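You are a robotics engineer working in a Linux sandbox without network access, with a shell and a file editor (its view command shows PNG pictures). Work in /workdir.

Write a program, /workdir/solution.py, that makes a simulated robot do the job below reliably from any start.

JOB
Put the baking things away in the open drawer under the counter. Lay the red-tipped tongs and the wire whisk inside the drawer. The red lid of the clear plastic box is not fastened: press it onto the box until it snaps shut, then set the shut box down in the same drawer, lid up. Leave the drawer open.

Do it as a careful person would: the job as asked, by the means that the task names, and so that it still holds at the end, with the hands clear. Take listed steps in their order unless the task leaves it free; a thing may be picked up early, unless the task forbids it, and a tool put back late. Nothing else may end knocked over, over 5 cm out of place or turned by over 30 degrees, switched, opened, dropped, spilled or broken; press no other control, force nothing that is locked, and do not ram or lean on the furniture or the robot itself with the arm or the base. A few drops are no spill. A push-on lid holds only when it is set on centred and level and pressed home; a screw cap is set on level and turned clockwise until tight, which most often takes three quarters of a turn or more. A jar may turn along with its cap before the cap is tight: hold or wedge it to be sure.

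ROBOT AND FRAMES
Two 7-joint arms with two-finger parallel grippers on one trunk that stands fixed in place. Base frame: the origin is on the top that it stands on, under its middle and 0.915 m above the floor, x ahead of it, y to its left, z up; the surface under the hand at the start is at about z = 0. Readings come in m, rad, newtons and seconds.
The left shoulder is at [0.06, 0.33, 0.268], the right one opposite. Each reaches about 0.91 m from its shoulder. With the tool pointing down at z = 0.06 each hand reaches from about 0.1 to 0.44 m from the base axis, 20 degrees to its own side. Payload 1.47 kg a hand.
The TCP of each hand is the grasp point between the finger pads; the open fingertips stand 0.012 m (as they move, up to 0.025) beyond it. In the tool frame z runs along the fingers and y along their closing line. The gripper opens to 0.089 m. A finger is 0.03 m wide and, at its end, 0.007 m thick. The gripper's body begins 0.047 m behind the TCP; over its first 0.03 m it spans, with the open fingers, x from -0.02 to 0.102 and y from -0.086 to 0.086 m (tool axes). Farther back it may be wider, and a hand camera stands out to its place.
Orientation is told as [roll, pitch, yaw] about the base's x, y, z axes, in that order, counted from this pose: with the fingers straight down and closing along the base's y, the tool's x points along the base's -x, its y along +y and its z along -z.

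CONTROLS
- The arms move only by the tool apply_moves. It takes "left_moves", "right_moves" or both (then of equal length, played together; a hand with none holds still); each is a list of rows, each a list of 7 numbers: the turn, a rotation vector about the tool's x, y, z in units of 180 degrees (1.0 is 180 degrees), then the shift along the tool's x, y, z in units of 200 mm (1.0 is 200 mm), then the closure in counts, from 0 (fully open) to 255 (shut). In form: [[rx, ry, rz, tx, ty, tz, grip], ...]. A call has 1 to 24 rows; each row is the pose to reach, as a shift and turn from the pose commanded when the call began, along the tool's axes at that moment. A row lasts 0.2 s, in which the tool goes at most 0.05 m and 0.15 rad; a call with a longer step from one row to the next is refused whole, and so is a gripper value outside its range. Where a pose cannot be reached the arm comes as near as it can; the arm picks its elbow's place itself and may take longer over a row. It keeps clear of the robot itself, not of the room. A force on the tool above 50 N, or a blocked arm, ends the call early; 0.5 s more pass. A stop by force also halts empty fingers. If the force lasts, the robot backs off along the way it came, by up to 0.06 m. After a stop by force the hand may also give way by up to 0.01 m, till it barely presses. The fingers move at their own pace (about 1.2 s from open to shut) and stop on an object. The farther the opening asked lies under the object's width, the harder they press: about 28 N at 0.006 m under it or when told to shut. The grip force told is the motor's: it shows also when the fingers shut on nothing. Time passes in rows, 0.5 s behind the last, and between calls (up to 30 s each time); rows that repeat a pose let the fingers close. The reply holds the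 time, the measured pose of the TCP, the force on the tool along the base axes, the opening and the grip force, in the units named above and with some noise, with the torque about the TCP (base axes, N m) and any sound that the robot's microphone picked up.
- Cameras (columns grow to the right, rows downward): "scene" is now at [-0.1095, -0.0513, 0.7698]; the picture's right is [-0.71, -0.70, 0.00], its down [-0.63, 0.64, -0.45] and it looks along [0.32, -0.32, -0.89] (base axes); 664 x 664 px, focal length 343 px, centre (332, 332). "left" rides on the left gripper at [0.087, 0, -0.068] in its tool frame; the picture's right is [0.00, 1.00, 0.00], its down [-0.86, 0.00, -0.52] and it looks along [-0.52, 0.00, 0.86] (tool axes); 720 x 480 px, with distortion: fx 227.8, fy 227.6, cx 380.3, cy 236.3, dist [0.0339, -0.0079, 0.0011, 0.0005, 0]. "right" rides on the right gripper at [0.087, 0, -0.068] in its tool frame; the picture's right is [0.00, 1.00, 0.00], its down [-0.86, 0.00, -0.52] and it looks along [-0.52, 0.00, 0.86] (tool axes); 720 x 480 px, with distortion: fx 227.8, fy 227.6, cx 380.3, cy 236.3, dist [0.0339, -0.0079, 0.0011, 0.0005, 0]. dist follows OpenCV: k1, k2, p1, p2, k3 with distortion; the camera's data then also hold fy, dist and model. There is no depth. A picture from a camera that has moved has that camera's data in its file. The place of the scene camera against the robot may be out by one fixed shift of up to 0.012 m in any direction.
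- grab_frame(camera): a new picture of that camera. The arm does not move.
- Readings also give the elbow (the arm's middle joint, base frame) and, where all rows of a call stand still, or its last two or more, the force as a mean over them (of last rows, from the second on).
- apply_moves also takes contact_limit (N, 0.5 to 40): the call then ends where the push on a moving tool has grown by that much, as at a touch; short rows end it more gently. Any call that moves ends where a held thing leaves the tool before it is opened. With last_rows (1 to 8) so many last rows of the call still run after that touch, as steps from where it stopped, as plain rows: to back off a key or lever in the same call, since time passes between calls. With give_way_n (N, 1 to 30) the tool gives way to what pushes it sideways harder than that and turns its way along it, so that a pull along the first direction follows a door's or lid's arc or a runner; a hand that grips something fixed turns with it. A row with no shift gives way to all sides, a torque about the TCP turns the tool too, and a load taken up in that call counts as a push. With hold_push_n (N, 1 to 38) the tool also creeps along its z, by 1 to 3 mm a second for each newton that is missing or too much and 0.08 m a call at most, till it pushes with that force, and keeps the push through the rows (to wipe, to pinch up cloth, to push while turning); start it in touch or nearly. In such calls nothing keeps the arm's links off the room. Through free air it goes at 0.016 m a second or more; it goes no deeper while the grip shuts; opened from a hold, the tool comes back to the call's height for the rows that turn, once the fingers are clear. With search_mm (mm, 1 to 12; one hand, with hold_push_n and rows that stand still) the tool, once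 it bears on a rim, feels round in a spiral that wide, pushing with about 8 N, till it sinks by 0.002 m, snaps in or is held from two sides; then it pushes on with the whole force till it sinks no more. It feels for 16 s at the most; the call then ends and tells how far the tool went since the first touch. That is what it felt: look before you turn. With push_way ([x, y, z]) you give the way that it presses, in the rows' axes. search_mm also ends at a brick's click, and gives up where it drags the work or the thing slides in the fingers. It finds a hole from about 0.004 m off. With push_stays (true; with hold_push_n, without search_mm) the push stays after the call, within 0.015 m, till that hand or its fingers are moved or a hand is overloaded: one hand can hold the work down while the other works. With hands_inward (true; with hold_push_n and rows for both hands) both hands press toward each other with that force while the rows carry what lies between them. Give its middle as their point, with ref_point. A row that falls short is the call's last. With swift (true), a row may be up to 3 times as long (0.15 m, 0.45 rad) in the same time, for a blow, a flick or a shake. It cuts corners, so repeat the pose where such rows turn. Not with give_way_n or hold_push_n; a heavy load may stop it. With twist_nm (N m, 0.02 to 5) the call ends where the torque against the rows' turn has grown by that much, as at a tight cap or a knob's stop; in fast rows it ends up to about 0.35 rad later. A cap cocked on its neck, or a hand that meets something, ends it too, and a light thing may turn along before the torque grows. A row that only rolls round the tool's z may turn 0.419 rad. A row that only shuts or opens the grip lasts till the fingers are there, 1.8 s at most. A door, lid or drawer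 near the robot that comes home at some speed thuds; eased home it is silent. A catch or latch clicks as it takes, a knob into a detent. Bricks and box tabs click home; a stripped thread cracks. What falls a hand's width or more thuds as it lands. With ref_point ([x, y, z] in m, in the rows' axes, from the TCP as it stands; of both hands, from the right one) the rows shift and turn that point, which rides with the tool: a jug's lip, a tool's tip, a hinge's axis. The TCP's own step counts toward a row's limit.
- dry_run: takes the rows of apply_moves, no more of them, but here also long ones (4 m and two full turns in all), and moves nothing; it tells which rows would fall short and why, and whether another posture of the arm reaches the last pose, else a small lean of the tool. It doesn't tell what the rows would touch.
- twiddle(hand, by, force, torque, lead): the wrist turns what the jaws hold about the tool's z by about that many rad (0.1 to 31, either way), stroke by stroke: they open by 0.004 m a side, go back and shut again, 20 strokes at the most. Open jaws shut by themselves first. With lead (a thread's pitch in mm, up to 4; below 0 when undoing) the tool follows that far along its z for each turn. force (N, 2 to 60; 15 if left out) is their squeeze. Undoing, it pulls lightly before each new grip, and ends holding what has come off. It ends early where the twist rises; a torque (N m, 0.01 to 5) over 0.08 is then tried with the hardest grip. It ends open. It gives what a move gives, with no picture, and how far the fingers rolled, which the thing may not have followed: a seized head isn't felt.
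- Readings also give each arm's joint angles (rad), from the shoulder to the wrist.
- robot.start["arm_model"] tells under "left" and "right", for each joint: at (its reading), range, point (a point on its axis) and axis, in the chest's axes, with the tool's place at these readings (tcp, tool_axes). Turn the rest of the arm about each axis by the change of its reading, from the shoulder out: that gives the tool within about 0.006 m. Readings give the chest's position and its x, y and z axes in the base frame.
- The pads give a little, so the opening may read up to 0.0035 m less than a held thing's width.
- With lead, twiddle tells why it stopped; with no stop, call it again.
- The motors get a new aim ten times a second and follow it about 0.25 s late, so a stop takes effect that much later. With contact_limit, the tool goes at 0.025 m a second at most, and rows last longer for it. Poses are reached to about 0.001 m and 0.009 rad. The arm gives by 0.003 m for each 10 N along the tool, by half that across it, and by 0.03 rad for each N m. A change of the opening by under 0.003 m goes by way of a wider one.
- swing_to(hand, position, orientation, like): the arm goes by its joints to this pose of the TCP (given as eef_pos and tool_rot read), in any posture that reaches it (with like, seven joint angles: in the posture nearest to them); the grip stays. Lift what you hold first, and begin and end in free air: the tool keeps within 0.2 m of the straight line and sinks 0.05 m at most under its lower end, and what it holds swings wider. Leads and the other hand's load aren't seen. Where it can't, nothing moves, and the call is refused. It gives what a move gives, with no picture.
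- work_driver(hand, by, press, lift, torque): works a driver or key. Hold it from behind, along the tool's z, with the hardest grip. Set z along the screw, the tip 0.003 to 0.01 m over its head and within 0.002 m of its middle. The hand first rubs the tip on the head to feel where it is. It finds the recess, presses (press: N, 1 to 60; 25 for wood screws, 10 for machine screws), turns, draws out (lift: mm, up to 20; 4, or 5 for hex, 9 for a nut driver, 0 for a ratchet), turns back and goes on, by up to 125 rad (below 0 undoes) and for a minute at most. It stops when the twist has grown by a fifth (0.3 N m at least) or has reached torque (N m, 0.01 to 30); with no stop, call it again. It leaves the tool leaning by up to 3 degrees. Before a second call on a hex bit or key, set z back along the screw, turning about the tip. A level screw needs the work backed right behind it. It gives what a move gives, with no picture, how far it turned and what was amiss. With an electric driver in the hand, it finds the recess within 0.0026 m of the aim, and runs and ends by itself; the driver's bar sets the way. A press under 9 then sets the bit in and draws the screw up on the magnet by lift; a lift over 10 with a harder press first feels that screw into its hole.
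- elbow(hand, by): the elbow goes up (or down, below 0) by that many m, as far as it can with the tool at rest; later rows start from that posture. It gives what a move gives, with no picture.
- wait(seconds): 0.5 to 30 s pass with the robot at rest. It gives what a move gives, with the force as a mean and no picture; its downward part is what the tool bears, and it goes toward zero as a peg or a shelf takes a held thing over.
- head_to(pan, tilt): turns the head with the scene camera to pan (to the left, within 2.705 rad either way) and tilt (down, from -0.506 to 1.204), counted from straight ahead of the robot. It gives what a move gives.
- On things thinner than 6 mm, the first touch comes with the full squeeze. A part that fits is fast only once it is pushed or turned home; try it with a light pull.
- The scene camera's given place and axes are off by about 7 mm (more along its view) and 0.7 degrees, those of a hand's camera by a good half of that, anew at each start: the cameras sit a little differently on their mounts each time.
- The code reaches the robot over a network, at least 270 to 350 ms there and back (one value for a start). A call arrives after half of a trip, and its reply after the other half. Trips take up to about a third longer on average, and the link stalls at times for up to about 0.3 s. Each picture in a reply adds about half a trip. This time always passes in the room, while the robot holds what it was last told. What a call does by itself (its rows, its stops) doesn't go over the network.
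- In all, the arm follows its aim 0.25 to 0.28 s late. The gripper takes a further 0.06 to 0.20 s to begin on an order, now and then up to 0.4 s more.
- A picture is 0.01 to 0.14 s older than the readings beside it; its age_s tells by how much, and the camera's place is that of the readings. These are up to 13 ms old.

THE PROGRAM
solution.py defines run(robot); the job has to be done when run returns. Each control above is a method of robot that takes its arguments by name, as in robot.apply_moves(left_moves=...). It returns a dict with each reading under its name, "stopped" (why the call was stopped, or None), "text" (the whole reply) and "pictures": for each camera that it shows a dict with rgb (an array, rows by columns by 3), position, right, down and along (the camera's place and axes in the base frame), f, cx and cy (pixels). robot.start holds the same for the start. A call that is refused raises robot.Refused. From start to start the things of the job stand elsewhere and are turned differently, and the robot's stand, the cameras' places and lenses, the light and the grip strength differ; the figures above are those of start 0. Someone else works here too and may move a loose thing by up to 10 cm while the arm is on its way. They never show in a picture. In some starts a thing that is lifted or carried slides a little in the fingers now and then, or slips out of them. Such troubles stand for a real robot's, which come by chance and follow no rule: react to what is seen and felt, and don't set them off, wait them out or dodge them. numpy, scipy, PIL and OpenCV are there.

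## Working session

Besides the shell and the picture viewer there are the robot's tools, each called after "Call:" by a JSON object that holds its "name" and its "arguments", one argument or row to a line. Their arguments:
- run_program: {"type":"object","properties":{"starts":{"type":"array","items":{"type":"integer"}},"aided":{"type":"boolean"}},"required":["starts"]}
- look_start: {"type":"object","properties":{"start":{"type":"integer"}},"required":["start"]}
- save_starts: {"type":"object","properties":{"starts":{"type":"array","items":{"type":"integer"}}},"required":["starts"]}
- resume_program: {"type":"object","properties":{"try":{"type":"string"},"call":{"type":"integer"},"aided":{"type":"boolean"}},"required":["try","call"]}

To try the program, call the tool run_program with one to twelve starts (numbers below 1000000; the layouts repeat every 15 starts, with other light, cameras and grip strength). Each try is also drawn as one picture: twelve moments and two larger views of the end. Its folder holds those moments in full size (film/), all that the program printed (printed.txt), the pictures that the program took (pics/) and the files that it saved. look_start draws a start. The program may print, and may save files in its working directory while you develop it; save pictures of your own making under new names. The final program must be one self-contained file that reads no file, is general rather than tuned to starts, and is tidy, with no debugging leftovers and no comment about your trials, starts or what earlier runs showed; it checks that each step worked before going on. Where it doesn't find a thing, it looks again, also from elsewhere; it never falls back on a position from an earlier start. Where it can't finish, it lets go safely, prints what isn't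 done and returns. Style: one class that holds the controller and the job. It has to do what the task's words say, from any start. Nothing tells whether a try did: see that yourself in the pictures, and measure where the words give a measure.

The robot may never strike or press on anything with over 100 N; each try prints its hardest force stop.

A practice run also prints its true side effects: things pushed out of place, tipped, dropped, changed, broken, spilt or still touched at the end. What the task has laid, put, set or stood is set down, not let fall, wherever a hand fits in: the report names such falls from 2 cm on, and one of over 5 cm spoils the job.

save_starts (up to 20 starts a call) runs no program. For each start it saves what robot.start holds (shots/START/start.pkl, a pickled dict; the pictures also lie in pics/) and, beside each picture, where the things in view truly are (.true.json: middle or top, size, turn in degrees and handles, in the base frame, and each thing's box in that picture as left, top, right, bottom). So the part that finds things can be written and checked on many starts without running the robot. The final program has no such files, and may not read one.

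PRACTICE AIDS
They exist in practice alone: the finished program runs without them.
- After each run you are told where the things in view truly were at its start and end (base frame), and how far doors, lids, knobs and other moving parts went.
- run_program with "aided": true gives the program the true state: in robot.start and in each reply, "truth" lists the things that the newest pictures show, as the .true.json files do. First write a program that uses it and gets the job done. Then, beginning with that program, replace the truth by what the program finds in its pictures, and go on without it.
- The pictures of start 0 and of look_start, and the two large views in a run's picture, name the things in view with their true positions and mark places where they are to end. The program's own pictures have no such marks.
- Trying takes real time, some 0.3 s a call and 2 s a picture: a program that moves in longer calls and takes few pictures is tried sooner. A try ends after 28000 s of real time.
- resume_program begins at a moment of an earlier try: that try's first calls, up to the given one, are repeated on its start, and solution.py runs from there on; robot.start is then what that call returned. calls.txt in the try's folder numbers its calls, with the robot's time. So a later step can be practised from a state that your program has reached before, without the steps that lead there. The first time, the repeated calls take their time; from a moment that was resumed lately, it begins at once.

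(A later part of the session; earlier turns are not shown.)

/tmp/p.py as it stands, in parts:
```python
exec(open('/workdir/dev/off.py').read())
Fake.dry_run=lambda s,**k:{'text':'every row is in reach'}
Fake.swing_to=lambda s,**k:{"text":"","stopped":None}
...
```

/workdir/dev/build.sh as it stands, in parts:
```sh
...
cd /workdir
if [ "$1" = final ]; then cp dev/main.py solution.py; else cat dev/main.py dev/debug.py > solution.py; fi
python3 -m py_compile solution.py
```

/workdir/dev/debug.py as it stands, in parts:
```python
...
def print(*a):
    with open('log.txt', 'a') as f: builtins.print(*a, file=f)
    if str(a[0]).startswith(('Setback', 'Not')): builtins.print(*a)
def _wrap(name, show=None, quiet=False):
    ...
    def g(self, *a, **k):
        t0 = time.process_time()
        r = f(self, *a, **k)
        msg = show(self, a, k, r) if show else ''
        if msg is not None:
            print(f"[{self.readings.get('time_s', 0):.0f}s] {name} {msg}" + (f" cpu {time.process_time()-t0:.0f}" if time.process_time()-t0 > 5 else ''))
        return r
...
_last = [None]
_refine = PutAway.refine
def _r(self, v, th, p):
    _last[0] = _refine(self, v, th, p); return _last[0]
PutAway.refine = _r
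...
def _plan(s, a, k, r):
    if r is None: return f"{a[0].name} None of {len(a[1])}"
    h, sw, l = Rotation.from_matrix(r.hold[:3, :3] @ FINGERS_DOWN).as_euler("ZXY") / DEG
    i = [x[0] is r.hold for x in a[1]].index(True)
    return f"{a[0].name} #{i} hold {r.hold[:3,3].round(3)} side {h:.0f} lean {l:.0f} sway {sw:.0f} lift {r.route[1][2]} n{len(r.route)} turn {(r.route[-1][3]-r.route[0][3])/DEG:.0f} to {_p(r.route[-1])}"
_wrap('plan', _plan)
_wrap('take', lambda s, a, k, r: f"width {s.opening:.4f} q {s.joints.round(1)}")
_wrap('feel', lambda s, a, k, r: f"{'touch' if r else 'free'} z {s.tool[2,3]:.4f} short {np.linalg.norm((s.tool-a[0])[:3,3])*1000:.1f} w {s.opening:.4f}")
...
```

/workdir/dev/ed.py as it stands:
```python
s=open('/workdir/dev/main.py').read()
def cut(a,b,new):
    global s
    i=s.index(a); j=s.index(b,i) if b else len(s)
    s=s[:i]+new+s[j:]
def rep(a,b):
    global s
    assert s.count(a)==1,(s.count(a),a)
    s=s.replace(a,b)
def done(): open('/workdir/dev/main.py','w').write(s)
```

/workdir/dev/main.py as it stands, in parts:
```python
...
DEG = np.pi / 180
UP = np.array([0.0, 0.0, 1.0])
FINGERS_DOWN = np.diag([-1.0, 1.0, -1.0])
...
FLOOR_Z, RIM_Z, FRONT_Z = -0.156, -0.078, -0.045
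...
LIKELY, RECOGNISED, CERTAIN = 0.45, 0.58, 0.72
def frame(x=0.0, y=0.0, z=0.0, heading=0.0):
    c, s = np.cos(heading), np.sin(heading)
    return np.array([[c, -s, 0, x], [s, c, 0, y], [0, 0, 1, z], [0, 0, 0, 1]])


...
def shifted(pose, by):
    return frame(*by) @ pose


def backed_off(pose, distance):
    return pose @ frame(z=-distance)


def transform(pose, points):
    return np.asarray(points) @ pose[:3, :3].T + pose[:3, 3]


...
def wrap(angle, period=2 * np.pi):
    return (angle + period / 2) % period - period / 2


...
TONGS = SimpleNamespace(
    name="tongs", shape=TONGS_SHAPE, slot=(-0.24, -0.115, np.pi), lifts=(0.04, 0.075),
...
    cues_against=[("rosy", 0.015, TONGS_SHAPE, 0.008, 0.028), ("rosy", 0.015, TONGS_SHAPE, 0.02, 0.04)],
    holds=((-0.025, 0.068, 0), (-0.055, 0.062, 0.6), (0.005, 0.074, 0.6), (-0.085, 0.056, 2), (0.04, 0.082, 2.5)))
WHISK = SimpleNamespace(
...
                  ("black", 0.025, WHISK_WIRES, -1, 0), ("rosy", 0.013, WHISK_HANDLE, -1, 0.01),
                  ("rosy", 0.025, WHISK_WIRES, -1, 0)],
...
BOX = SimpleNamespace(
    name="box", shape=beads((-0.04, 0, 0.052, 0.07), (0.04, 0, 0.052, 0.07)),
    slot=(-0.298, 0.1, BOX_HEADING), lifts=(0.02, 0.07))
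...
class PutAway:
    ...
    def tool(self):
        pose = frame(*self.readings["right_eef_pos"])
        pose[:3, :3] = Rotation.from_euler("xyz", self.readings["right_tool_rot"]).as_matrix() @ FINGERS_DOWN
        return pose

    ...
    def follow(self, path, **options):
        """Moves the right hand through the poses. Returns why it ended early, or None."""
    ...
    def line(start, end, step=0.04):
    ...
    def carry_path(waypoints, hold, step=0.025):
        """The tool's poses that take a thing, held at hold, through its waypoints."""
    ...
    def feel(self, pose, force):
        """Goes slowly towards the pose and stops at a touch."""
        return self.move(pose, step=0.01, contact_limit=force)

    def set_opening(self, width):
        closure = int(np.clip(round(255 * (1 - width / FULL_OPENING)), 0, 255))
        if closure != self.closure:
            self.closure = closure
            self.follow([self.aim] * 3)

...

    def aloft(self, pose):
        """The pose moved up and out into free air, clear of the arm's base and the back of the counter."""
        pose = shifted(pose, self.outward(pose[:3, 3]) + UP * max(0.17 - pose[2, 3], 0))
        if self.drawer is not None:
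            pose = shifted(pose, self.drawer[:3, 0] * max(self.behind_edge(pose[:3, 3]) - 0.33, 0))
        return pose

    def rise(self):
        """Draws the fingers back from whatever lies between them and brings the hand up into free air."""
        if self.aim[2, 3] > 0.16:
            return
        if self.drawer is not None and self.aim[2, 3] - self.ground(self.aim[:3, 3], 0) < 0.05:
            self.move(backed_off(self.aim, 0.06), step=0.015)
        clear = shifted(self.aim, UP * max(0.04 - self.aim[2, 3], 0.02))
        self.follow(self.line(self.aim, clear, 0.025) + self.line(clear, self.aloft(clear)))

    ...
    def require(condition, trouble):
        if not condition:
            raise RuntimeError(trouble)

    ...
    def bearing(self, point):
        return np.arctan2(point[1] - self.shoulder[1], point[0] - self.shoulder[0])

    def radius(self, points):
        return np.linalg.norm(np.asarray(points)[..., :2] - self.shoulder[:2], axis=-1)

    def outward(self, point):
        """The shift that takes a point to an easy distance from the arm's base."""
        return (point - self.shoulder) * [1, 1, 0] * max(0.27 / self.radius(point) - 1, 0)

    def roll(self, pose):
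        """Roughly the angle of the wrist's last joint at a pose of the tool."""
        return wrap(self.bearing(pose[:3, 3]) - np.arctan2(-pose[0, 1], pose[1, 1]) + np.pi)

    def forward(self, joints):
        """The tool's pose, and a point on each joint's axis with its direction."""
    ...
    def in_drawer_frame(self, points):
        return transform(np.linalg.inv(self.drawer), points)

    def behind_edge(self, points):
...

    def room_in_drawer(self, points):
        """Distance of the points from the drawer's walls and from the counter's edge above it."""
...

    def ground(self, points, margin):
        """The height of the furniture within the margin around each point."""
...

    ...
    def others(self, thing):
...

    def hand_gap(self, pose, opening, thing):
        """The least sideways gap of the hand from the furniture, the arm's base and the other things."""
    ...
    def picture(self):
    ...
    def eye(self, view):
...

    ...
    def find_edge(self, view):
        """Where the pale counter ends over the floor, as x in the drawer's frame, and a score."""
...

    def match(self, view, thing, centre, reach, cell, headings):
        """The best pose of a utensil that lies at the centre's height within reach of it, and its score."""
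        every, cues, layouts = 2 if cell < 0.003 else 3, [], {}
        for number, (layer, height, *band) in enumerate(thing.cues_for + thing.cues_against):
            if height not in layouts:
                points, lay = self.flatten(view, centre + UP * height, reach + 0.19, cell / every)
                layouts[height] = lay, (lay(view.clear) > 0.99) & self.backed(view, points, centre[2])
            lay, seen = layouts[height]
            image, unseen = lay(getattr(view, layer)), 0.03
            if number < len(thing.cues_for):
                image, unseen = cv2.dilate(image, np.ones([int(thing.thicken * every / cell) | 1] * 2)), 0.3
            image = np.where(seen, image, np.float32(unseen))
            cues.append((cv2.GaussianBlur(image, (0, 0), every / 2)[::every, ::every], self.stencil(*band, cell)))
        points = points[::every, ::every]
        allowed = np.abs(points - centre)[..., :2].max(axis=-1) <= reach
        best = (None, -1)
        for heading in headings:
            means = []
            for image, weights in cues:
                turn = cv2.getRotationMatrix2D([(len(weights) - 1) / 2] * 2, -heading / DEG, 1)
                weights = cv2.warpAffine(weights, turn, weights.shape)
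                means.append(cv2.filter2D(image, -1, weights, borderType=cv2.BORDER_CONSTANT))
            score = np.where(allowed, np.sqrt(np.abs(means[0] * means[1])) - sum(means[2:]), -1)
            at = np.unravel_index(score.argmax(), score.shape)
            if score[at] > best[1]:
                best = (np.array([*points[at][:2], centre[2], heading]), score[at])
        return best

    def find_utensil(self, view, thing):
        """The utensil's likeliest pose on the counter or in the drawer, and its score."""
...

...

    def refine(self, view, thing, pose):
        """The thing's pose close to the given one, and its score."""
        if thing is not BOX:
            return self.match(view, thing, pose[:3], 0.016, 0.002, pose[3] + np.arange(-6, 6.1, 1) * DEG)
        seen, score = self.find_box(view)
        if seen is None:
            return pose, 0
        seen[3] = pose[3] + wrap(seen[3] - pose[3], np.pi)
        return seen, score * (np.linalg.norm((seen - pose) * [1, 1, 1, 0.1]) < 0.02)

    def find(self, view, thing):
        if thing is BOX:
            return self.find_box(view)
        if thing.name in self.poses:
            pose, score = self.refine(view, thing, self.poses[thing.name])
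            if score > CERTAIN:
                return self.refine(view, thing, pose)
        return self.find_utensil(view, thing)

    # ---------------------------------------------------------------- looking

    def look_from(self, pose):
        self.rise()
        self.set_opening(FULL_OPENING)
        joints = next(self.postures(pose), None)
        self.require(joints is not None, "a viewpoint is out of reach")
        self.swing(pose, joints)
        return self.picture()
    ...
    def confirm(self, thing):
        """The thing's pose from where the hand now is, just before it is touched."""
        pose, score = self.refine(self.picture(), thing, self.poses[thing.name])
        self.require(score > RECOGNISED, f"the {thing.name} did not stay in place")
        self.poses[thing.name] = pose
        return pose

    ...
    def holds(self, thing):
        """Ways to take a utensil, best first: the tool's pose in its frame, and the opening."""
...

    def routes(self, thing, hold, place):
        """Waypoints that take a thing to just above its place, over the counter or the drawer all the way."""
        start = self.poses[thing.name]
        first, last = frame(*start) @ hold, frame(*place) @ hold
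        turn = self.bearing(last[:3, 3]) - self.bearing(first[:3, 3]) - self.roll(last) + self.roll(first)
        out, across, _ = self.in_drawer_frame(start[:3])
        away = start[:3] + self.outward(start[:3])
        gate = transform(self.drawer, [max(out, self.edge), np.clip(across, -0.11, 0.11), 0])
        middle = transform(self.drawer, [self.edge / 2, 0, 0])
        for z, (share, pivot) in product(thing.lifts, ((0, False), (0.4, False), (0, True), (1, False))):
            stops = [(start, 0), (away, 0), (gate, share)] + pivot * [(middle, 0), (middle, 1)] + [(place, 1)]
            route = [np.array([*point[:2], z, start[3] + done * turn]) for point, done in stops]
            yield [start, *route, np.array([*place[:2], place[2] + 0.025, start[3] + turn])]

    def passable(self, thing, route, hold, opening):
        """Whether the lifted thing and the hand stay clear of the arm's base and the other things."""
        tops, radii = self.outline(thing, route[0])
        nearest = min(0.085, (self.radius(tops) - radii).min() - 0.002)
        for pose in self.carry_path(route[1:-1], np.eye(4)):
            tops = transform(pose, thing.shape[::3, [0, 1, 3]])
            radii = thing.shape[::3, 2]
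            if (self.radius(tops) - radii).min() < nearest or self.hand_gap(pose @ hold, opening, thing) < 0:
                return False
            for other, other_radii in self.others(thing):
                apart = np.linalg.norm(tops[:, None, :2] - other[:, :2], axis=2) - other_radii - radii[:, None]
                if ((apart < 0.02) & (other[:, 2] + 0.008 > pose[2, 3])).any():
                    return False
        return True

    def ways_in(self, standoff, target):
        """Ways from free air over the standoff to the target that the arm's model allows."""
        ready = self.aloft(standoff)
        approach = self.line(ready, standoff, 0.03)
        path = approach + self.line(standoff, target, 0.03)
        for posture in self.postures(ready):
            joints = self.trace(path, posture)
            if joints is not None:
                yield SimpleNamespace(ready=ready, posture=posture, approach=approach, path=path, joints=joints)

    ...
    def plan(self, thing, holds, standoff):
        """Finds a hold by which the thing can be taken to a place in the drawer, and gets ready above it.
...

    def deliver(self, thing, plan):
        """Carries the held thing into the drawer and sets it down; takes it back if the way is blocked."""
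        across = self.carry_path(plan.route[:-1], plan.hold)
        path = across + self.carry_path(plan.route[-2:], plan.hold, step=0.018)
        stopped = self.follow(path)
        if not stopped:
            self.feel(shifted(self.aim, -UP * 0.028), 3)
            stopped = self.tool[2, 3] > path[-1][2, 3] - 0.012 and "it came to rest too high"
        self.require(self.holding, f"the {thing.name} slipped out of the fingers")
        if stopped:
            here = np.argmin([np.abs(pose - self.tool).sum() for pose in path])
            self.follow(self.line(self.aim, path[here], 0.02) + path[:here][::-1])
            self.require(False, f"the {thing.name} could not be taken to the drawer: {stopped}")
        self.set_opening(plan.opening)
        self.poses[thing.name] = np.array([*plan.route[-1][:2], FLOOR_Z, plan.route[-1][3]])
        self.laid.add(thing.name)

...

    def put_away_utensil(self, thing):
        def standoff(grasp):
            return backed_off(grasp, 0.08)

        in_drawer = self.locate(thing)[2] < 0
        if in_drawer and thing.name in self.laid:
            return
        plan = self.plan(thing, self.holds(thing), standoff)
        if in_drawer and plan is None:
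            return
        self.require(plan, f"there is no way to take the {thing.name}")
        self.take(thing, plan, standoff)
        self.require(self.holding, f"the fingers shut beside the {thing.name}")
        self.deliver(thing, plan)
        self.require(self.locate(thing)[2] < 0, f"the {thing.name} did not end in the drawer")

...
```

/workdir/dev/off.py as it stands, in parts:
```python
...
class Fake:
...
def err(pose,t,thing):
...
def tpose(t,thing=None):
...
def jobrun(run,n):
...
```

```bash
cd /workdir; python3 - <<'EOF'
exec(open('/workdir/dev/ed.py').read())
cut('    def outward(self','    def roll(','''    def outward(self, point):
        """The shift that takes a point to an easy distance from the arm's base, off the back of the counter."""
        x, y, _ = point - self.shoulder
        if x > 0:
            return np.array([x, y, 0]) * max(0.27 / np.hypot(x, y) - 1, 0)
        forward = max(x, -0.1)
        return np.array([forward - x, min(-np.sqrt(0.27 ** 2 - forward ** 2) - y, 0), 0])

''')
cut('    def aloft(self','    def rise(','''    def aloft(self, pose):
        return shifted(pose, self.outward(pose[:3, 3]) + UP * max(0.17 - pose[2, 3], 0))

''')
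# matching: how much an unseen part counts
rep('def match(self, view, thing, centre, reach, cell, headings):','def match(self, view, thing, centre, reach, cell, headings, trust=0.3):')
rep('''"""The best pose of a utensil that lies at the centre's height within reach of it, and its score."""''',
'''"""The best pose of a utensil that lies at the centre's height within reach of it, and its score.

        trust is how much the parts that are out of sight count for it.
        """''')
rep("| 1] * 2)), 0.3","| 1] * 2)), trust")
rep('''    def refine(self, view, thing, pose):''','''    def refine(self, view, thing, pose, trust=0.3):''')
rep("np.arange(-6, 6.1, 1) * DEG)\n        seen, score","np.arange(-6, 6.1, 1) * DEG, trust)\n        seen, score")
cut('''        if thing.name in self.poses:
            pose, score = self.refine''','    # ---------------------------------------------------------------- looking','''        pose, score = self.refine(view, thing, self.poses[thing.name]) if thing.name in self.poses else (None, 0)
        if score < CERTAIN:
            pose, score = self.find_utensil(view, thing)
        return self.refine(view, thing, pose, trust=0.8)[0], score

''')
rep("self.refine(self.picture(), thing, self.poses[thing.name])","self.refine(self.picture(), thing, self.poses[thing.name], trust=0.8)")
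cut('    def routes(self','    def ways_in(','''    def routes(self, thing, hold, place):
        """Waypoints that take a thing to just above its place, low over the counter and the drawer's middle."""
        start = self.poses[thing.name]
        first, last = frame(*start) @ hold, frame(*place) @ hold
        turn = self.bearing(last[:3, 3]) - self.bearing(first[:3, 3]) - self.roll(last) + self.roll(first)
        out, across, _ = self.in_drawer_frame(start[:3])
        away = start[:3] + self.outward(start[:3])
        gate = transform(self.drawer, [max(out, self.edge), np.clip(across, -0.06, 0.1), 0])
        middle = place if thing is BOX else transform(self.drawer, [self.edge / 2, 0, 0])
        options = [[(start, z, 0), (away, z, 0), (gate, z, early), (middle, z, late), (middle, z, 1), (place, -0.04, 1)]
                   for z, (early, late) in product(thing.lifts, ((0, 1), (0.4, 1), (0, 0), (1, 1)))]
        if start[2] < 0:
            options = [[(start, z, 0), *via * [(middle, z, 0), (middle, z, 1)], (place, z, 1)]
                       for z, via in product((FLOOR_Z + 0.035, FLOOR_Z + 0.065, -0.03), (0, 1))]
        for stops in options:
            stops.append((place, FLOOR_Z + 0.035, 1))
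            yield [start] + [np.array([*point[:2], z, start[3] + done * turn]) for point, z, done in stops]

    def passable(self, thing, route, hold, opening):
        """Whether the lifted thing and the hand stay clear of the furniture, the arm's base and the other things."""
        shape, radii = thing.shape[::3, [0, 1, 3]], thing.shape[::3, 2]
        first = transform(frame(*route[0]), shape)
        from_base = min(0.085, (self.radius(first) - radii).min() - 0.002)
        from_walls = min(0.012, (np.abs(self.room_in_drawer(first)) - radii).min() - 0.002) if route[0][2] < 0 else 0.012
        for pose in self.carry_path(route[1:], np.eye(4)):
            tops = transform(pose, shape)
            if ((self.radius(tops) - radii).min() < from_base or self.hand_gap(pose @ hold, opening, thing) < 0
                    or (self.ground(tops, radii + from_walls) > pose[2, 3] - 0.01).any()):
                return False
            for other, other_radii in self.others(thing):
                apart = np.linalg.norm(tops[:, None, :2] - other[:, :2], axis=2) - other_radii - radii[:, None]
                if ((apart < 0.015) & (other[:, 2] + 0.008 > pose[2, 3])).any():
                    return False
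        return True

''')
cut('    def deliver(self','    def put_away_utensil(','''    def set_down(self, height):
        """Lowers the held thing until the hand is at the height at which it took it, give or take a slide.

        A thing that hangs askew touches early, and is pressed level. Returns whether it got there.
        """
        for force in (3, 8, 15):
            self.feel(shifted(self.aim, UP * (height - 0.008 - self.aim[2, 3])), force)
            if self.tool[2, 3] < height + 0.006:
                return True
        return self.tool[2, 3] < height + 0.014

    def deliver(self, thing, plan):
        """Carries the held thing into the drawer and sets it down; takes it back if the way is blocked."""
        path = self.carry_path(plan.route[:-1], plan.hold) + self.carry_path(plan.route[-2:], plan.hold, step=0.018)
        arrived = not self.follow(path) and self.set_down(FLOOR_Z + plan.hold[2, 3])
        if not arrived:
            self.require(self.holding, f"the {thing.name} slipped out of the fingers")
            here = np.argmin([np.abs(pose - self.tool).sum() for pose in path])
            self.follow(self.line(self.aim, path[here], 0.02) + path[:here][::-1])
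            self.set_down(plan.route[0][2] + plan.hold[2, 3])
            self.require(False, f"the way of the {thing.name} into the drawer was blocked")
        if self.holding:
            self.laid.add(thing.name)
        self.set_opening(plan.opening)
        self.poses[thing.name] = np.array([*plan.route[-1][:2], FLOOR_Z, plan.route[-1][3]])

    def let_go(self):
        """Sets down what the hand may still hold, and frees the hand."""
        if self.holding:
            self.set_down(self.ground(self.aim[:3, 3], 0) + 0.028)
            self.set_opening(self.opening + 0.045)
        self.rise()

''')
rep('''        self.require(self.holding, f"the {thing.name} slipped out of the fingers")
            here''','''        self.poses[thing.name][:3] = self.below_hand(plan.hold)
            self.require(self.holding, f"the {thing.name} slipped out of the fingers")
            here''') if False else None
rep('''        if not arrived:
            self.require(self.holding, f"the {thing.name} slipped out of the fingers")
''','''        if not arrived and not self.holding:
            below = (self.tool @ np.linalg.inv(plan.hold))[:3, 3]
            self.poses[thing.name][:3] = *below[:2], FLOOR_Z if self.behind_edge(below) < 0 else 0
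            self.require(False, f"the {thing.name} slipped out of the fingers")
        if not arrived:
''')
done()
d=open('dev/debug.py').read()
d=d.replace("def _r(self, v, th, p):\n    _last[0] = _refine(self, v, th, p)","def _r(self, v, th, p, **k):\n    _last[0] = _refine(self, v, th, p, **k)")
d=d.replace("lift {r.route[1][2]} n{len(r.route)}","lift {r.route[1][2]:.3f} shares {[round((w[3]-r.route[0][3])/(r.route[-1][3]-r.route[0][3]+1e-9),1) for w in r.route[3:5]]}")
d=d.replace("_wrap('take',","_wrap('reachable', lambda s, a, k, r: None if r else f'NO legs {len(a)}')\n_wrap('take',")
open('dev/debug.py','w').write(d)
EOF
cat > /tmp/cov.py <<'EOF'
exec(open('/workdir/dev/off.py').read())
import json,glob
Fake.swing_to=lambda s,**k:{"text":"","stopped":None}
Fake.dry_run=lambda s,**k:{'text':'every row is in reach'}
def desc(job,th,H,r):
    if r is None: return f'NONE of {len(H)}'
    h, sw, l = Rotation.from_matrix(r.hold[:3, :3] @ FINGERS_DOWN).as_euler("ZXY") / DEG
    i = [x[0] is r.hold for x in H].index(True); g=frame(*job.poses[th.name])@r.hold
    return f"#{i}/{len(H)} s {r.hold[0,3]:.3f} side {h:.0f} lean {l:.0f} sway {sw:.0f} lift {r.route[1][2]:.3f} rT {job.radius(g[:3,3]):.3f} rW {job.radius(transform(g,[0,0,-0.28])):.3f} turn {(r.route[-1][3]-r.route[0][3])/DEG:.0f} to {job.in_drawer_frame(r.route[-1][:3])[:2].round(3)} {wrap(r.route[-1][3])/DEG:.0f}"
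def setup(run):
    job,_=jobrun(run,5); job.overviews=[jobrun(run,n)[1] for n in (1,2,3,4)]; return job
if __name__=='__main__':
    job=setup('010_start4')
    job.poses['tongs']=np.array([-0.088,-0.408,0,157*DEG])
    t0=time.time(); H=job.holds(TONGS); r=job.plan(TONGS,H,lambda g: backed_off(g,0.08)); print(desc(job,TONGS,H,r),time.time()-t0)
    for v in job.overviews[:2]: print(job.find_edge(v))
    for run,n,th in (('010_start4',14,WHISK),('010_start1',16,WHISK),('010_start1',6,TONGS),('009_start14',6,TONGS),('009_start14',9,WHISK),('009_start0',9,WHISK)):
        job,v=jobrun(run,n); p0=tpose(v.truth[th.name],th)
        print(run,n,*[f'{err(p,v.truth[th.name],th)} {s:.2f}' for p,s in [job.refine(v,th,p0,trust=0.8)]],'moved:',[round(float(job.refine(v,th,np.r_[transform(frame(*p0),d),p0[3]],trust=0.8)[1]),2) for d in ((0,0.035,0),(0,-0.05,0),(0.05,0,0),(-0.05,0,0),(0.09,0,0),(-0.09,0,0))])
EOF
python3 /tmp/cov.py; python3 /tmp/p.py | cut -c1-150 | grep -E "NONE|0.07|#[1-9]"
```

```text
#2/183 s -0.025 side 180 lean 0 sway 15 lift 0.040 rT 0.157 rW 0.222 turn 204 to [-0.252 -0.115] 1 1.3814857006072998
(np.float64(-0.4179999999999997), np.float32(0.35379836))
(np.float64(-0.4059999999999997), np.float32(0.3105672))
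010_start4 14 (14.1,0.2,2.0,z0.00) 0.71 moved: [0.24, 0.3, 0.74, 0.55, 0.72, 0.26]
010_start1 16 (-1.3,-1.5,0.0,z0.00) 0.75 moved: [0.45, 0.31, 0.72, 0.63, 0.72, 0.4]
010_start1 6 (-4.0,-0.4,0.0,z0.00) 0.88 moved: [0.27, 0.32, 0.59, 0.56, 0.42, 0.24]
009_start14 6 (-4.0,-0.1,0.0,z0.00) 0.87 moved: [0.26, 0.34, 0.56, 0.55, 0.38, 0.23]
009_start14 9 (3.9,-2.3,1.0,z0.00) 0.87 moved: [0.24, 0.45, 0.79, 0.64, 0.69, 0.33]
009_start0 9 (3.6,-1.7,1.0,z0.00) 0.86 moved: [0.43, 0.42, 0.79, 0.7, 0.7, 0.38]
1 box NONE 1 1.3210062980651855
8 tongs #0/250 hold [-0.025  0.     0.027] side 180 lean 0 sway 0 lift 0.075 n8 turn -21 [-0.24  -0.115] -180 1.1s
14 tongs #0/236 hold [-0.025 -0.002  0.03 ] side -0 lean 0 sway 8 lift 0.075 n8 turn 181 [-0.24  -0.115] -180 1.1s
```

```bash
cd /workdir; ls; ls dev; wc dev/main.py; sed -n 1,420p dev/main.py
```

```text
__pycache__
dev
pics
runs
shots
solution.py
start0
base.py
build.sh
debug.py
e1.py
e2.py
e3.py
e4.py
e5.py
e6.py
ed.py
main.py
main_v0.py
mont.py
off.py
prep.pkl
see.py
x1.py
  999  6020 52516 dev/main.py
"""Lays the tongs and the whisk in the open drawer, shuts the food box and sets it beside them.

The right arm does the work and finds everything with its hand camera. A thing's pose is
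(x, y, z of what it lies on, heading); the tool's pose is a 4 x 4 matrix in the base frame.
"""
from itertools import chain, islice, product
from types import SimpleNamespace

import cv2
import numpy as np
from scipy.ndimage import map_coordinates
from scipy.optimize import least_squares, minimize
from scipy.spatial.transform import Rotation

DEG = np.pi / 180
UP = np.array([0.0, 0.0, 1.0])
FINGERS_DOWN = np.diag([-1.0, 1.0, -1.0])
FULL_OPENING = 0.089

# Overview poses of the tool that together cover the arm's reach: x, y, z, heading, lean.
OVERVIEWS = ((0.08, -0.70, 0.40, 0, 8), (0.20, -0.70, 0.36, 180, 0), (0.55, -0.40, 0.34, 180, 0),
             (0.30, -0.05, 0.30, 180, 0), (0.35, -0.75, 0.30, 130, 0), (0.35, 0.10, 0.28, 200, 0))

# The drawer's build, with heights from the counter top.
DRAWER_HALF_WIDTH, DRAWER_WALL = 0.2055, 0.012
FLOOR_Z, RIM_Z, FRONT_Z = -0.156, -0.078, -0.045

# The box is wider than the hand opens at its lid, so it is held from one end, below the lid.
LID_HALF_LENGTH, LID_HALF_WIDTH, LID_CORNER = 0.085, 0.049, 0.027
LID_LOW_Z, LID_TOP_Z, LID_DISH_Z = 0.052, 0.068, 0.065
BOX_GRIP_WIDTH, BOX_HEADING = 0.079, -50 * DEG

# How well a picture must match for a thing to be worth a closer look, recognised, or beyond doubt.
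LIKELY, RECOGNISED, CERTAIN = 0.45, 0.58, 0.72


def frame(x=0.0, y=0.0, z=0.0, heading=0.0):
    c, s = np.cos(heading), np.sin(heading)
    return np.array([[c, -s, 0, x], [s, c, 0, y], [0, 0, 1, z], [0, 0, 0, 1]])


def tool_pose(position, heading, lean=0.0, sway=0.0):
    """The wrist leans towards the heading, away from the camera's side, and sways across it."""
    pose = frame(*position)
    pose[:3, :3] = Rotation.from_euler("ZXY", [heading, sway, lean]).as_matrix() @ FINGERS_DOWN
    return pose


def shifted(pose, by):
    return frame(*by) @ pose


def backed_off(pose, distance):
    return pose @ frame(z=-distance)


def transform(pose, points):
    return np.asarray(points) @ pose[:3, :3].T + pose[:3, 3]


def rotation_between(a, b):
    return Rotation.from_matrix(a[:3, :3].T @ b[:3, :3]).as_rotvec()


def wrap(angle, period=2 * np.pi):
    return (angle + period / 2) % period - period / 2


def ramp(values, low, high):
    return np.clip((values - low) / (high - low), 0, 1)


def beads(*knots):
    """A part of a thing as a row of discs (along, across, radius, height) through the knots."""
    knots = np.array(knots, float)
    along = np.linspace(knots[0, 0], knots[-1, 0], int(np.ptp(knots[:, 0]) / 0.005) + 2)
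    return np.stack([np.interp(along, knots[:, 0], column) for column in knots.T], axis=1)


def tongs_arm(side, start=-0.135, end=0.129):
    return beads(*[(s, side * (0.0198 + 0.105 * s), 0.005, 0.03) for s in (start, end)])


TONGS_SHAPE = np.vstack([tongs_arm(-1), tongs_arm(1)])
TONGS_RED = [np.vstack([tongs_arm(side, -0.108, 0.029), tongs_arm(side, 0.081), [(-0.133, 0, 0.008, 0.03)]])
             for side in (-1, 1)]
WHISK_HANDLE = beads((-0.124, 0, 0.0105, 0.022), (-0.03, 0, 0.0105, 0.028))
WHISK_WIRES = beads((-0.015, 0, 0.005, 0.03), (0.02, 0, 0.012, 0.035), (0.05, 0, 0.02, 0.045),
                    (0.09, 0, 0.027, 0.054), (0.116, 0, 0.026, 0.054))
WHISK_SHAPE = np.vstack([WHISK_HANDLE, WHISK_WIRES])

# A cue is a layer of the picture, averaged at some height over a band near to far outside some discs:
# (layer, height, discs, near, far). A hold is (place along the thing, opening, reluctance).
# The slot is the pose wished for in the drawer's frame: x, y, heading.
TONGS = SimpleNamespace(
    name="tongs", shape=TONGS_SHAPE, slot=(-0.24, -0.115, np.pi), lifts=(0.04, 0.075),
    thicken=0.007, cues_for=[("rosy", 0.015, arm, -1, 0) for arm in TONGS_RED],
    cues_against=[("rosy", 0.015, TONGS_SHAPE, 0.008, 0.028), ("rosy", 0.015, TONGS_SHAPE, 0.02, 0.04)],
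    holds=((-0.025, 0.068, 0), (-0.055, 0.062, 0.6), (0.005, 0.074, 0.6), (-0.085, 0.056, 2), (0.04, 0.082, 2.5)))
WHISK = SimpleNamespace(
    name="whisk", shape=WHISK_SHAPE, slot=(-0.095, 0.035, 102 * DEG), lifts=(0.04, 0.075),
    thicken=0.001, cues_for=[("detail", 0.013, WHISK_HANDLE, -1, 0), ("detail", 0.025, WHISK_WIRES, -1, 0)],
    cues_against=[("detail", 0.018, WHISK_SHAPE, 0.006, 0.026),
                  ("black", 0.025, WHISK_WIRES, -1, 0), ("rosy", 0.013, WHISK_HANDLE, -1, 0.01),
                  ("rosy", 0.025, WHISK_WIRES, -1, 0)],
    holds=((-0.055, 0.05, 0), (-0.04, 0.05, 0.4), (-0.08, 0.05, 0.5), (-0.11, 0.05, 2), (0.09, 0.08, 5)))
BOX = SimpleNamespace(
    name="box", shape=beads((-0.04, 0, 0.052, 0.07), (0.04, 0, 0.052, 0.07)),
    slot=(-0.298, 0.1, BOX_HEADING), lifts=(0.02, 0.07))
THINGS = (TONGS, WHISK, BOX)


class PutAway:
    """The controller of the arms and the job that it does."""

    def __init__(self, robot):
        self.robot = robot
        self.readings = dict(robot.start)
        self.sounds = []
        self.aim = self.tool
        self.closure = 0
        model, chest = robot.start["arm_model"]["right"], np.array(robot.start["chest position"])
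        self.arm = SimpleNamespace(
            at=np.array(model["at"]), limits=np.array(model["range"]).T, axes=np.array(model["axis"]),
            points=model["point"] + chest, tool=frame(*(model["tcp"] + chest)))
        self.arm.tool[:3, :3] = np.array(model["tool_axes"]).T
        self.shoulder = self.arm.points[0]
        self.mount = transform(np.linalg.inv(self.tool), robot.start["pictures"]["right"]["position"])
        self.overviews = []
        self.drawer = None      # frame at the middle of the drawer's front wall, x pointing out
        self.edge = None        # x of the counter's edge in that frame
        self.poses = {}         # where each thing was last seen
        self.laid = set()       # things that the hand has set down in the drawer

    # ---------------------------------------------------------------- controller

    @property
    def tool(self):
        pose = frame(*self.readings["right_eef_pos"])
        pose[:3, :3] = Rotation.from_euler("xyz", self.readings["right_tool_rot"]).as_matrix() @ FINGERS_DOWN
        return pose

    @property
    def opening(self):
        return self.readings["right_grip_width"]

    @property
    def holding(self):
        return self.closure == 255 and self.opening > 0.004

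    @property
    def lid_shut(self):
        return any("snap" in sound for sound in self.sounds)

    @property
    def joints(self):
        return np.array(self.readings["right_joint angles"])

    def call(self, control, **arguments):
        reply = getattr(self.robot, control)(**arguments)
        self.readings.update(reply)
        self.sounds += [line for line in reply["text"].splitlines() if line.startswith("heard")]
        return reply

    def rows(self, path):
        back = np.linalg.inv(self.aim)
        return [[*map(float, rotation_between(self.aim, pose) / np.pi),
                 *map(float, (back @ pose)[:3, 3] / 0.2), self.closure] for pose in path]

    def follow(self, path, **options):
        """Moves the right hand through the poses. Returns why it ended early, or None."""
        for first in range(0, len(path), 20):
            part = path[first:first + 20]
            stopped = self.call("apply_moves", right_moves=self.rows(part), **options)["stopped"]
            here = self.tool
            off = np.linalg.norm(here[:3, 3] - part[-1][:3, 3]) > 0.008
            off |= np.linalg.norm(rotation_between(here, part[-1])) > 0.05
            if stopped or off or "hold_push_n" in options:
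                nearest = min(part, key=lambda pose: np.linalg.norm(rotation_between(here, pose)))
                if np.linalg.norm(rotation_between(here, nearest)) < 0.02:
                    here[:3, :3] = nearest[:3, :3]
                self.aim = here
            else:
                self.aim = part[-1]
            if stopped or off:
                return stopped or "fell short"
        return None

    @staticmethod
    def line(start, end, step=0.04):
        turn, shift = rotation_between(start, end), end[:3, 3] - start[:3, 3]
        count = int(max(np.linalg.norm(shift) / step, np.linalg.norm(turn) / 0.13)) + 1
        path = []
        for share in np.arange(1, count + 1) / count:
            pose = shifted(start, share * shift)
            pose[:3, :3] = start[:3, :3] @ Rotation.from_rotvec(share * turn).as_matrix()
            path.append(pose)
        return path

    @staticmethod
    def carry_path(waypoints, hold, step=0.025):
        """The tool's poses that take a thing, held at hold, through its waypoints."""
        path = []
        for a, b in zip(waypoints, waypoints[1:]):
            turn = abs(b[3] - a[3])
            way = np.linalg.norm(b[:3] - a[:3]) + turn * np.linalg.norm(hold[:2, 3])
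            count = int(max(way / step, turn / 0.11)) + 1
            path += [frame(*(a + (b - a) * k / count)) @ hold for k in range(1, count + 1)]
        return path

    def move(self, pose, step=0.04, **options):
        return self.follow(self.line(self.aim, pose, step), **options)

    def feel(self, pose, force):
        """Goes slowly towards the pose and stops at a touch."""
        return self.move(pose, step=0.01, contact_limit=force)

    def set_opening(self, width):
        closure = int(np.clip(round(255 * (1 - width / FULL_OPENING)), 0, 255))
        if closure != self.closure:
            self.closure = closure
            self.follow([self.aim] * 3)

    def swing(self, pose, joints):
        """Takes the empty hand through free air to the pose, in the given posture of the arm."""
        angles = Rotation.from_matrix(pose[:3, :3] @ FINGERS_DOWN).as_euler("xyz")
        stopped = self.call("swing_to", hand="right", position=pose[:3, 3].tolist(),
                            orientation=angles.tolist(), like=joints.tolist())["stopped"]
        self.aim = self.tool if stopped else pose
        self.require(not stopped, f"the arm did not get through: {stopped}")

    def aloft(self, pose):
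        return shifted(pose, self.outward(pose[:3, 3]) + UP * max(0.17 - pose[2, 3], 0))

    def rise(self):
        """Draws the fingers back from whatever lies between them and brings the hand up into free air."""
        if self.aim[2, 3] > 0.16:
            return
        if self.drawer is not None and self.aim[2, 3] - self.ground(self.aim[:3, 3], 0) < 0.05:
            self.move(backed_off(self.aim, 0.06), step=0.015)
        clear = shifted(self.aim, UP * max(0.04 - self.aim[2, 3], 0.02))
        self.follow(self.line(self.aim, clear, 0.025) + self.line(clear, self.aloft(clear)))

    def go(self, path):
        stopped = self.follow(path)
        self.require(not stopped, f"the arm did not get through: {stopped}")

    @staticmethod
    def require(condition, trouble):
        if not condition:
            raise RuntimeError(trouble)

    def park_left_arm(self):
        position = [self.shoulder[0] + 0.38, -self.shoulder[1] + 0.05, 0.32]
        self.call("swing_to", hand="left", position=position, orientation=[0.0, 0.0, 1.0],
                  like=[-0.1, -0.2, 0.0, 2.0, 0.0, 1.3, -2.3])

    # ---------------------------------------------------------------- the arm and the room

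    def bearing(self, point):
        return np.arctan2(point[1] - self.shoulder[1], point[0] - self.shoulder[0])

    def radius(self, points):
        return np.linalg.norm(np.asarray(points)[..., :2] - self.shoulder[:2], axis=-1)

    def outward(self, point):
        """The shift that takes a point to an easy distance from the arm's base, off the back of the counter."""
        x, y, _ = point - self.shoulder
        if x > 0:
            return np.array([x, y, 0]) * max(0.27 / np.hypot(x, y) - 1, 0)
        forward = max(x, -0.1)
        return np.array([forward - x, min(-np.sqrt(0.27 ** 2 - forward ** 2) - y, 0), 0])

    def roll(self, pose):
        """Roughly the angle of the wrist's last joint at a pose of the tool."""
        return wrap(self.bearing(pose[:3, 3]) - np.arctan2(-pose[0, 1], pose[1, 1]) + np.pi)

    def forward(self, joints):
        """The tool's pose, and a point on each joint's axis with its direction."""
        turns = Rotation.from_rotvec(self.arm.axes * (joints - self.arm.at)[:, None]).as_matrix()
        pose, link, points, axes = np.eye(4), np.eye(4), [], []
        for turn, point, axis in zip(turns, self.arm.points, self.arm.axes):
            points.append(transform(pose, point))
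            axes.append(pose[:3, :3] @ axis)
            link[:3, :3], link[:3, 3] = turn, point - turn @ point
            pose = pose @ link
        return pose @ self.arm.tool, np.array(points), np.array(axes)

    def solve(self, pose, joints, steps=8, free=1):
        """The joint angles that the arm comes to from the given ones at the pose; None if they won't do."""
        for _ in range(steps):
            tool, points, axes = self.forward(joints)
            error = np.r_[pose[:3, 3] - tool[:3, 3], 0.3 * tool[:3, :3] @ rotation_between(tool, pose)]
            if np.linalg.norm(error) < 0.002:
                return joints if self.arm_clear(points, axes) else None
            jacobian = np.r_[np.cross(axes, tool[:3, 3] - points).T, 0.3 * axes.T] * free
            change = jacobian.T @ np.linalg.solve(jacobian @ jacobian.T + 1e-4 * np.eye(6), error)
            change /= max(1, np.abs(change).max() / 0.3)
            joints = np.clip(joints + change, self.arm.limits[0] + 0.04, self.arm.limits[1] - 0.04)
        return None

    def arm_clear(self, points, axes):
        """Whether the elbow stays high and off the back of the counter, and the wrist above the furniture."""
        if self.drawer is None:
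            return True
        elbow, forearm, wrist = points[3], points[3] - 0.13 * axes[3], points[5]
        return (self.behind_edge(np.array([elbow, forearm, wrist])).max() < 0.44
                and min(elbow[2], forearm[2]) > 0.16 and wrist[2] - 0.06 > self.ground(wrist, 0.055))

    def postures(self, pose):
        """Joint angles for a pose with the elbow up: straight up first, then tipped to either side."""
        bearing = self.bearing(transform(pose, [0, 0, -0.25]))
        for swivel in (0, 0.4, -0.4):
            guess = np.array([bearing - swivel, 0, swivel, 2.0, 0, 1.2, self.roll(pose)])
            joints = self.solve(pose, guess, steps=40, free=np.arange(7) != 2)
            if joints is not None:
                yield joints

    def trace(self, path, joints):
        """The joint angles after the path; None if it is out of reach or takes the arm too near the room."""
        for pose in path[::2] + path[-1:]:
            if joints is not None:
                joints = self.solve(pose, joints)
        return joints

    def reachable(self, *legs):
        """Asks the robot itself, which also knows its own body, about paths that follow one another."""
        path = [leg[i] for leg in legs
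                for i in np.unique(np.linspace(len(leg) - 1, 0, 24 // len(legs)).round().astype(int))]
        try:
            return "fall short" not in self.robot.dry_run(right_moves=self.rows(path))["text"]
        except self.robot.Refused:
            return False

    @staticmethod
    def finger_reach(opening):
        """How far the fingertips stand beyond the TCP."""
        return np.sqrt(0.055 ** 2 - (opening / 2 - 0.009) ** 2) - 0.030

    def hand_parts(self, opening):
        """Points on the hand in the tool's frame: two fingers, two knuckles, then the rest."""
        half, tip = opening / 2, self.finger_reach(opening)

        def block(xs, ys, zs):
            return np.array(list(product(xs, ys, zs)))

        fingers = [block((-0.015, 0.015), (s * half, s * (half + 0.009)), (tip, tip - 0.02, tip - 0.04)) for s in (-1, 1)]
        knuckles = [block((-0.018, 0.018), (s * (half + 0.004), s * (half + 0.042)), (tip - 0.045, tip - 0.07)) for s in (-1, 1)]
        palm = block((-0.02, 0.02), (-0.05, 0, 0.05), (-0.047, -0.1))
        wrist = [(0.04 * np.cos(a), 0.045 * np.sin(a), z)
                 for a in np.arange(8) * np.pi / 4 for z in (-0.09, -0.14, -0.19, -0.24, -0.28)]
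        camera = block((0.06, 0.102), (-0.018, 0.018), (-0.055, -0.09))
        return fingers + knuckles + [np.vstack([palm, wrist, camera])]

    def in_drawer_frame(self, points):
        return transform(np.linalg.inv(self.drawer), points)

    def behind_edge(self, points):
        return self.edge - self.in_drawer_frame(points)[..., 0]

    def room_in_drawer(self, points):
        """Distance of the points from the drawer's walls and from the counter's edge above it."""
        out, across = np.moveaxis(self.in_drawer_frame(points)[..., :2], -1, 0)
        return np.minimum(np.minimum(-out, out - self.edge), DRAWER_HALF_WIDTH - np.abs(across))

    def ground(self, points, margin):
        """The height of the furniture within the margin around each point."""
        height = np.where(self.in_drawer_frame(points)[..., 0] > -margin, FRONT_Z, RIM_Z)
        height = np.where(self.room_in_drawer(points) > margin, FLOOR_Z, height)
        return np.where(self.behind_edge(points) > -margin, 0.0, height)

    @staticmethod
    def outline(thing, pose, every=3):
        """The thing's discs in the base frame: centres at its top, and radii."""
        shape = np.vstack([thing.shape[::every], thing.shape[-1:]])
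        return transform(frame(*pose), shape[:, [0, 1, 3]]), shape[:, 2]

    def others(self, thing):
        return [self.outline(other, self.poses[other.name]) for other in THINGS
                if other is not thing and other.name in self.poses]

    def hand_gap(self, pose, opening, thing):
        """The least sideways gap of the hand from the furniture, the arm's base and the other things."""
        points = transform(pose, np.vstack(self.hand_parts(opening)))
        gap = self.radius(points).min() - 0.062
        for margin in (0.02, 0.015, 0.01, 0.005, 0.0):
            if (points[:, 2] < self.ground(points, margin)).any():
                gap = min(gap, margin - 0.005)
        for tops, radii in self.others(thing):
            apart = np.linalg.norm(points[:, None, :2] - tops[:, :2], axis=2) - radii
            gap = min(gap, np.maximum(apart, points[:, None, 2] - tops[:, 2]).min())
        return gap

    def clutter(self, points):
        """The share of the points over the counter that no picture shows to be in free air."""
        unsure = (self.behind_edge(points) > 0.05) & (points[:, 2] < 0.25) & (self.radius(points) > 0.2)
        things = np.vstack([tops for tops, _ in self.others(None)])
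        for view in self.overviews:
            eye = self.eye(view)
            behind = eye + (points - eye) * (eye[2] / np.maximum(eye[2] - points[:, 2], 0.01))[:, None]
            known = np.linalg.norm(behind[:, None, :2] - things[:, :2], axis=2).min(axis=1) < 0.06
            bare = self.sample(view.bare, self.project(view, points)) > 0.9
            unsure &= ~(bare | known | (self.behind_edge(behind) < 0.02))
        return unsure.mean()

    # ---------------------------------------------------------------- pictures

    def picture(self):
        shot = self.call("grab_frame", camera="right")["pictures"]["right"]
        view = SimpleNamespace(
            rgb=shot["rgb"].astype(np.float32), tool=self.tool, opening=self.opening,
            axes=np.array([shot["right"], shot["down"], shot["along"]]).T, dist=np.array(shot["dist"]),
            focal=np.array([shot["f"], shot["fy"]]), centre=np.array([shot["cx"], shot["cy"]]))
        red, green, blue = np.moveaxis(cv2.GaussianBlur(view.rgb, (0, 0), 0.7), 2, 0)
        total = red + green + blue + 30
        redness = np.minimum(red - 2 * green + blue, red - blue) / total
        view.red, view.rosy = ramp(redness, 0.12, 0.22), ramp(redness, 0.02, 0.11)
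        grey = np.log(view.rgb.mean(axis=2) + 10)
        ripple = cv2.GaussianBlur(grey, (0, 0), 0.7) - cv2.GaussianBlur(grey, (0, 0), 1.6)
        detail = ramp(np.sqrt(cv2.GaussianBlur(ripple ** 2, (0, 0), 1.0)), 0.007, 0.018)
```

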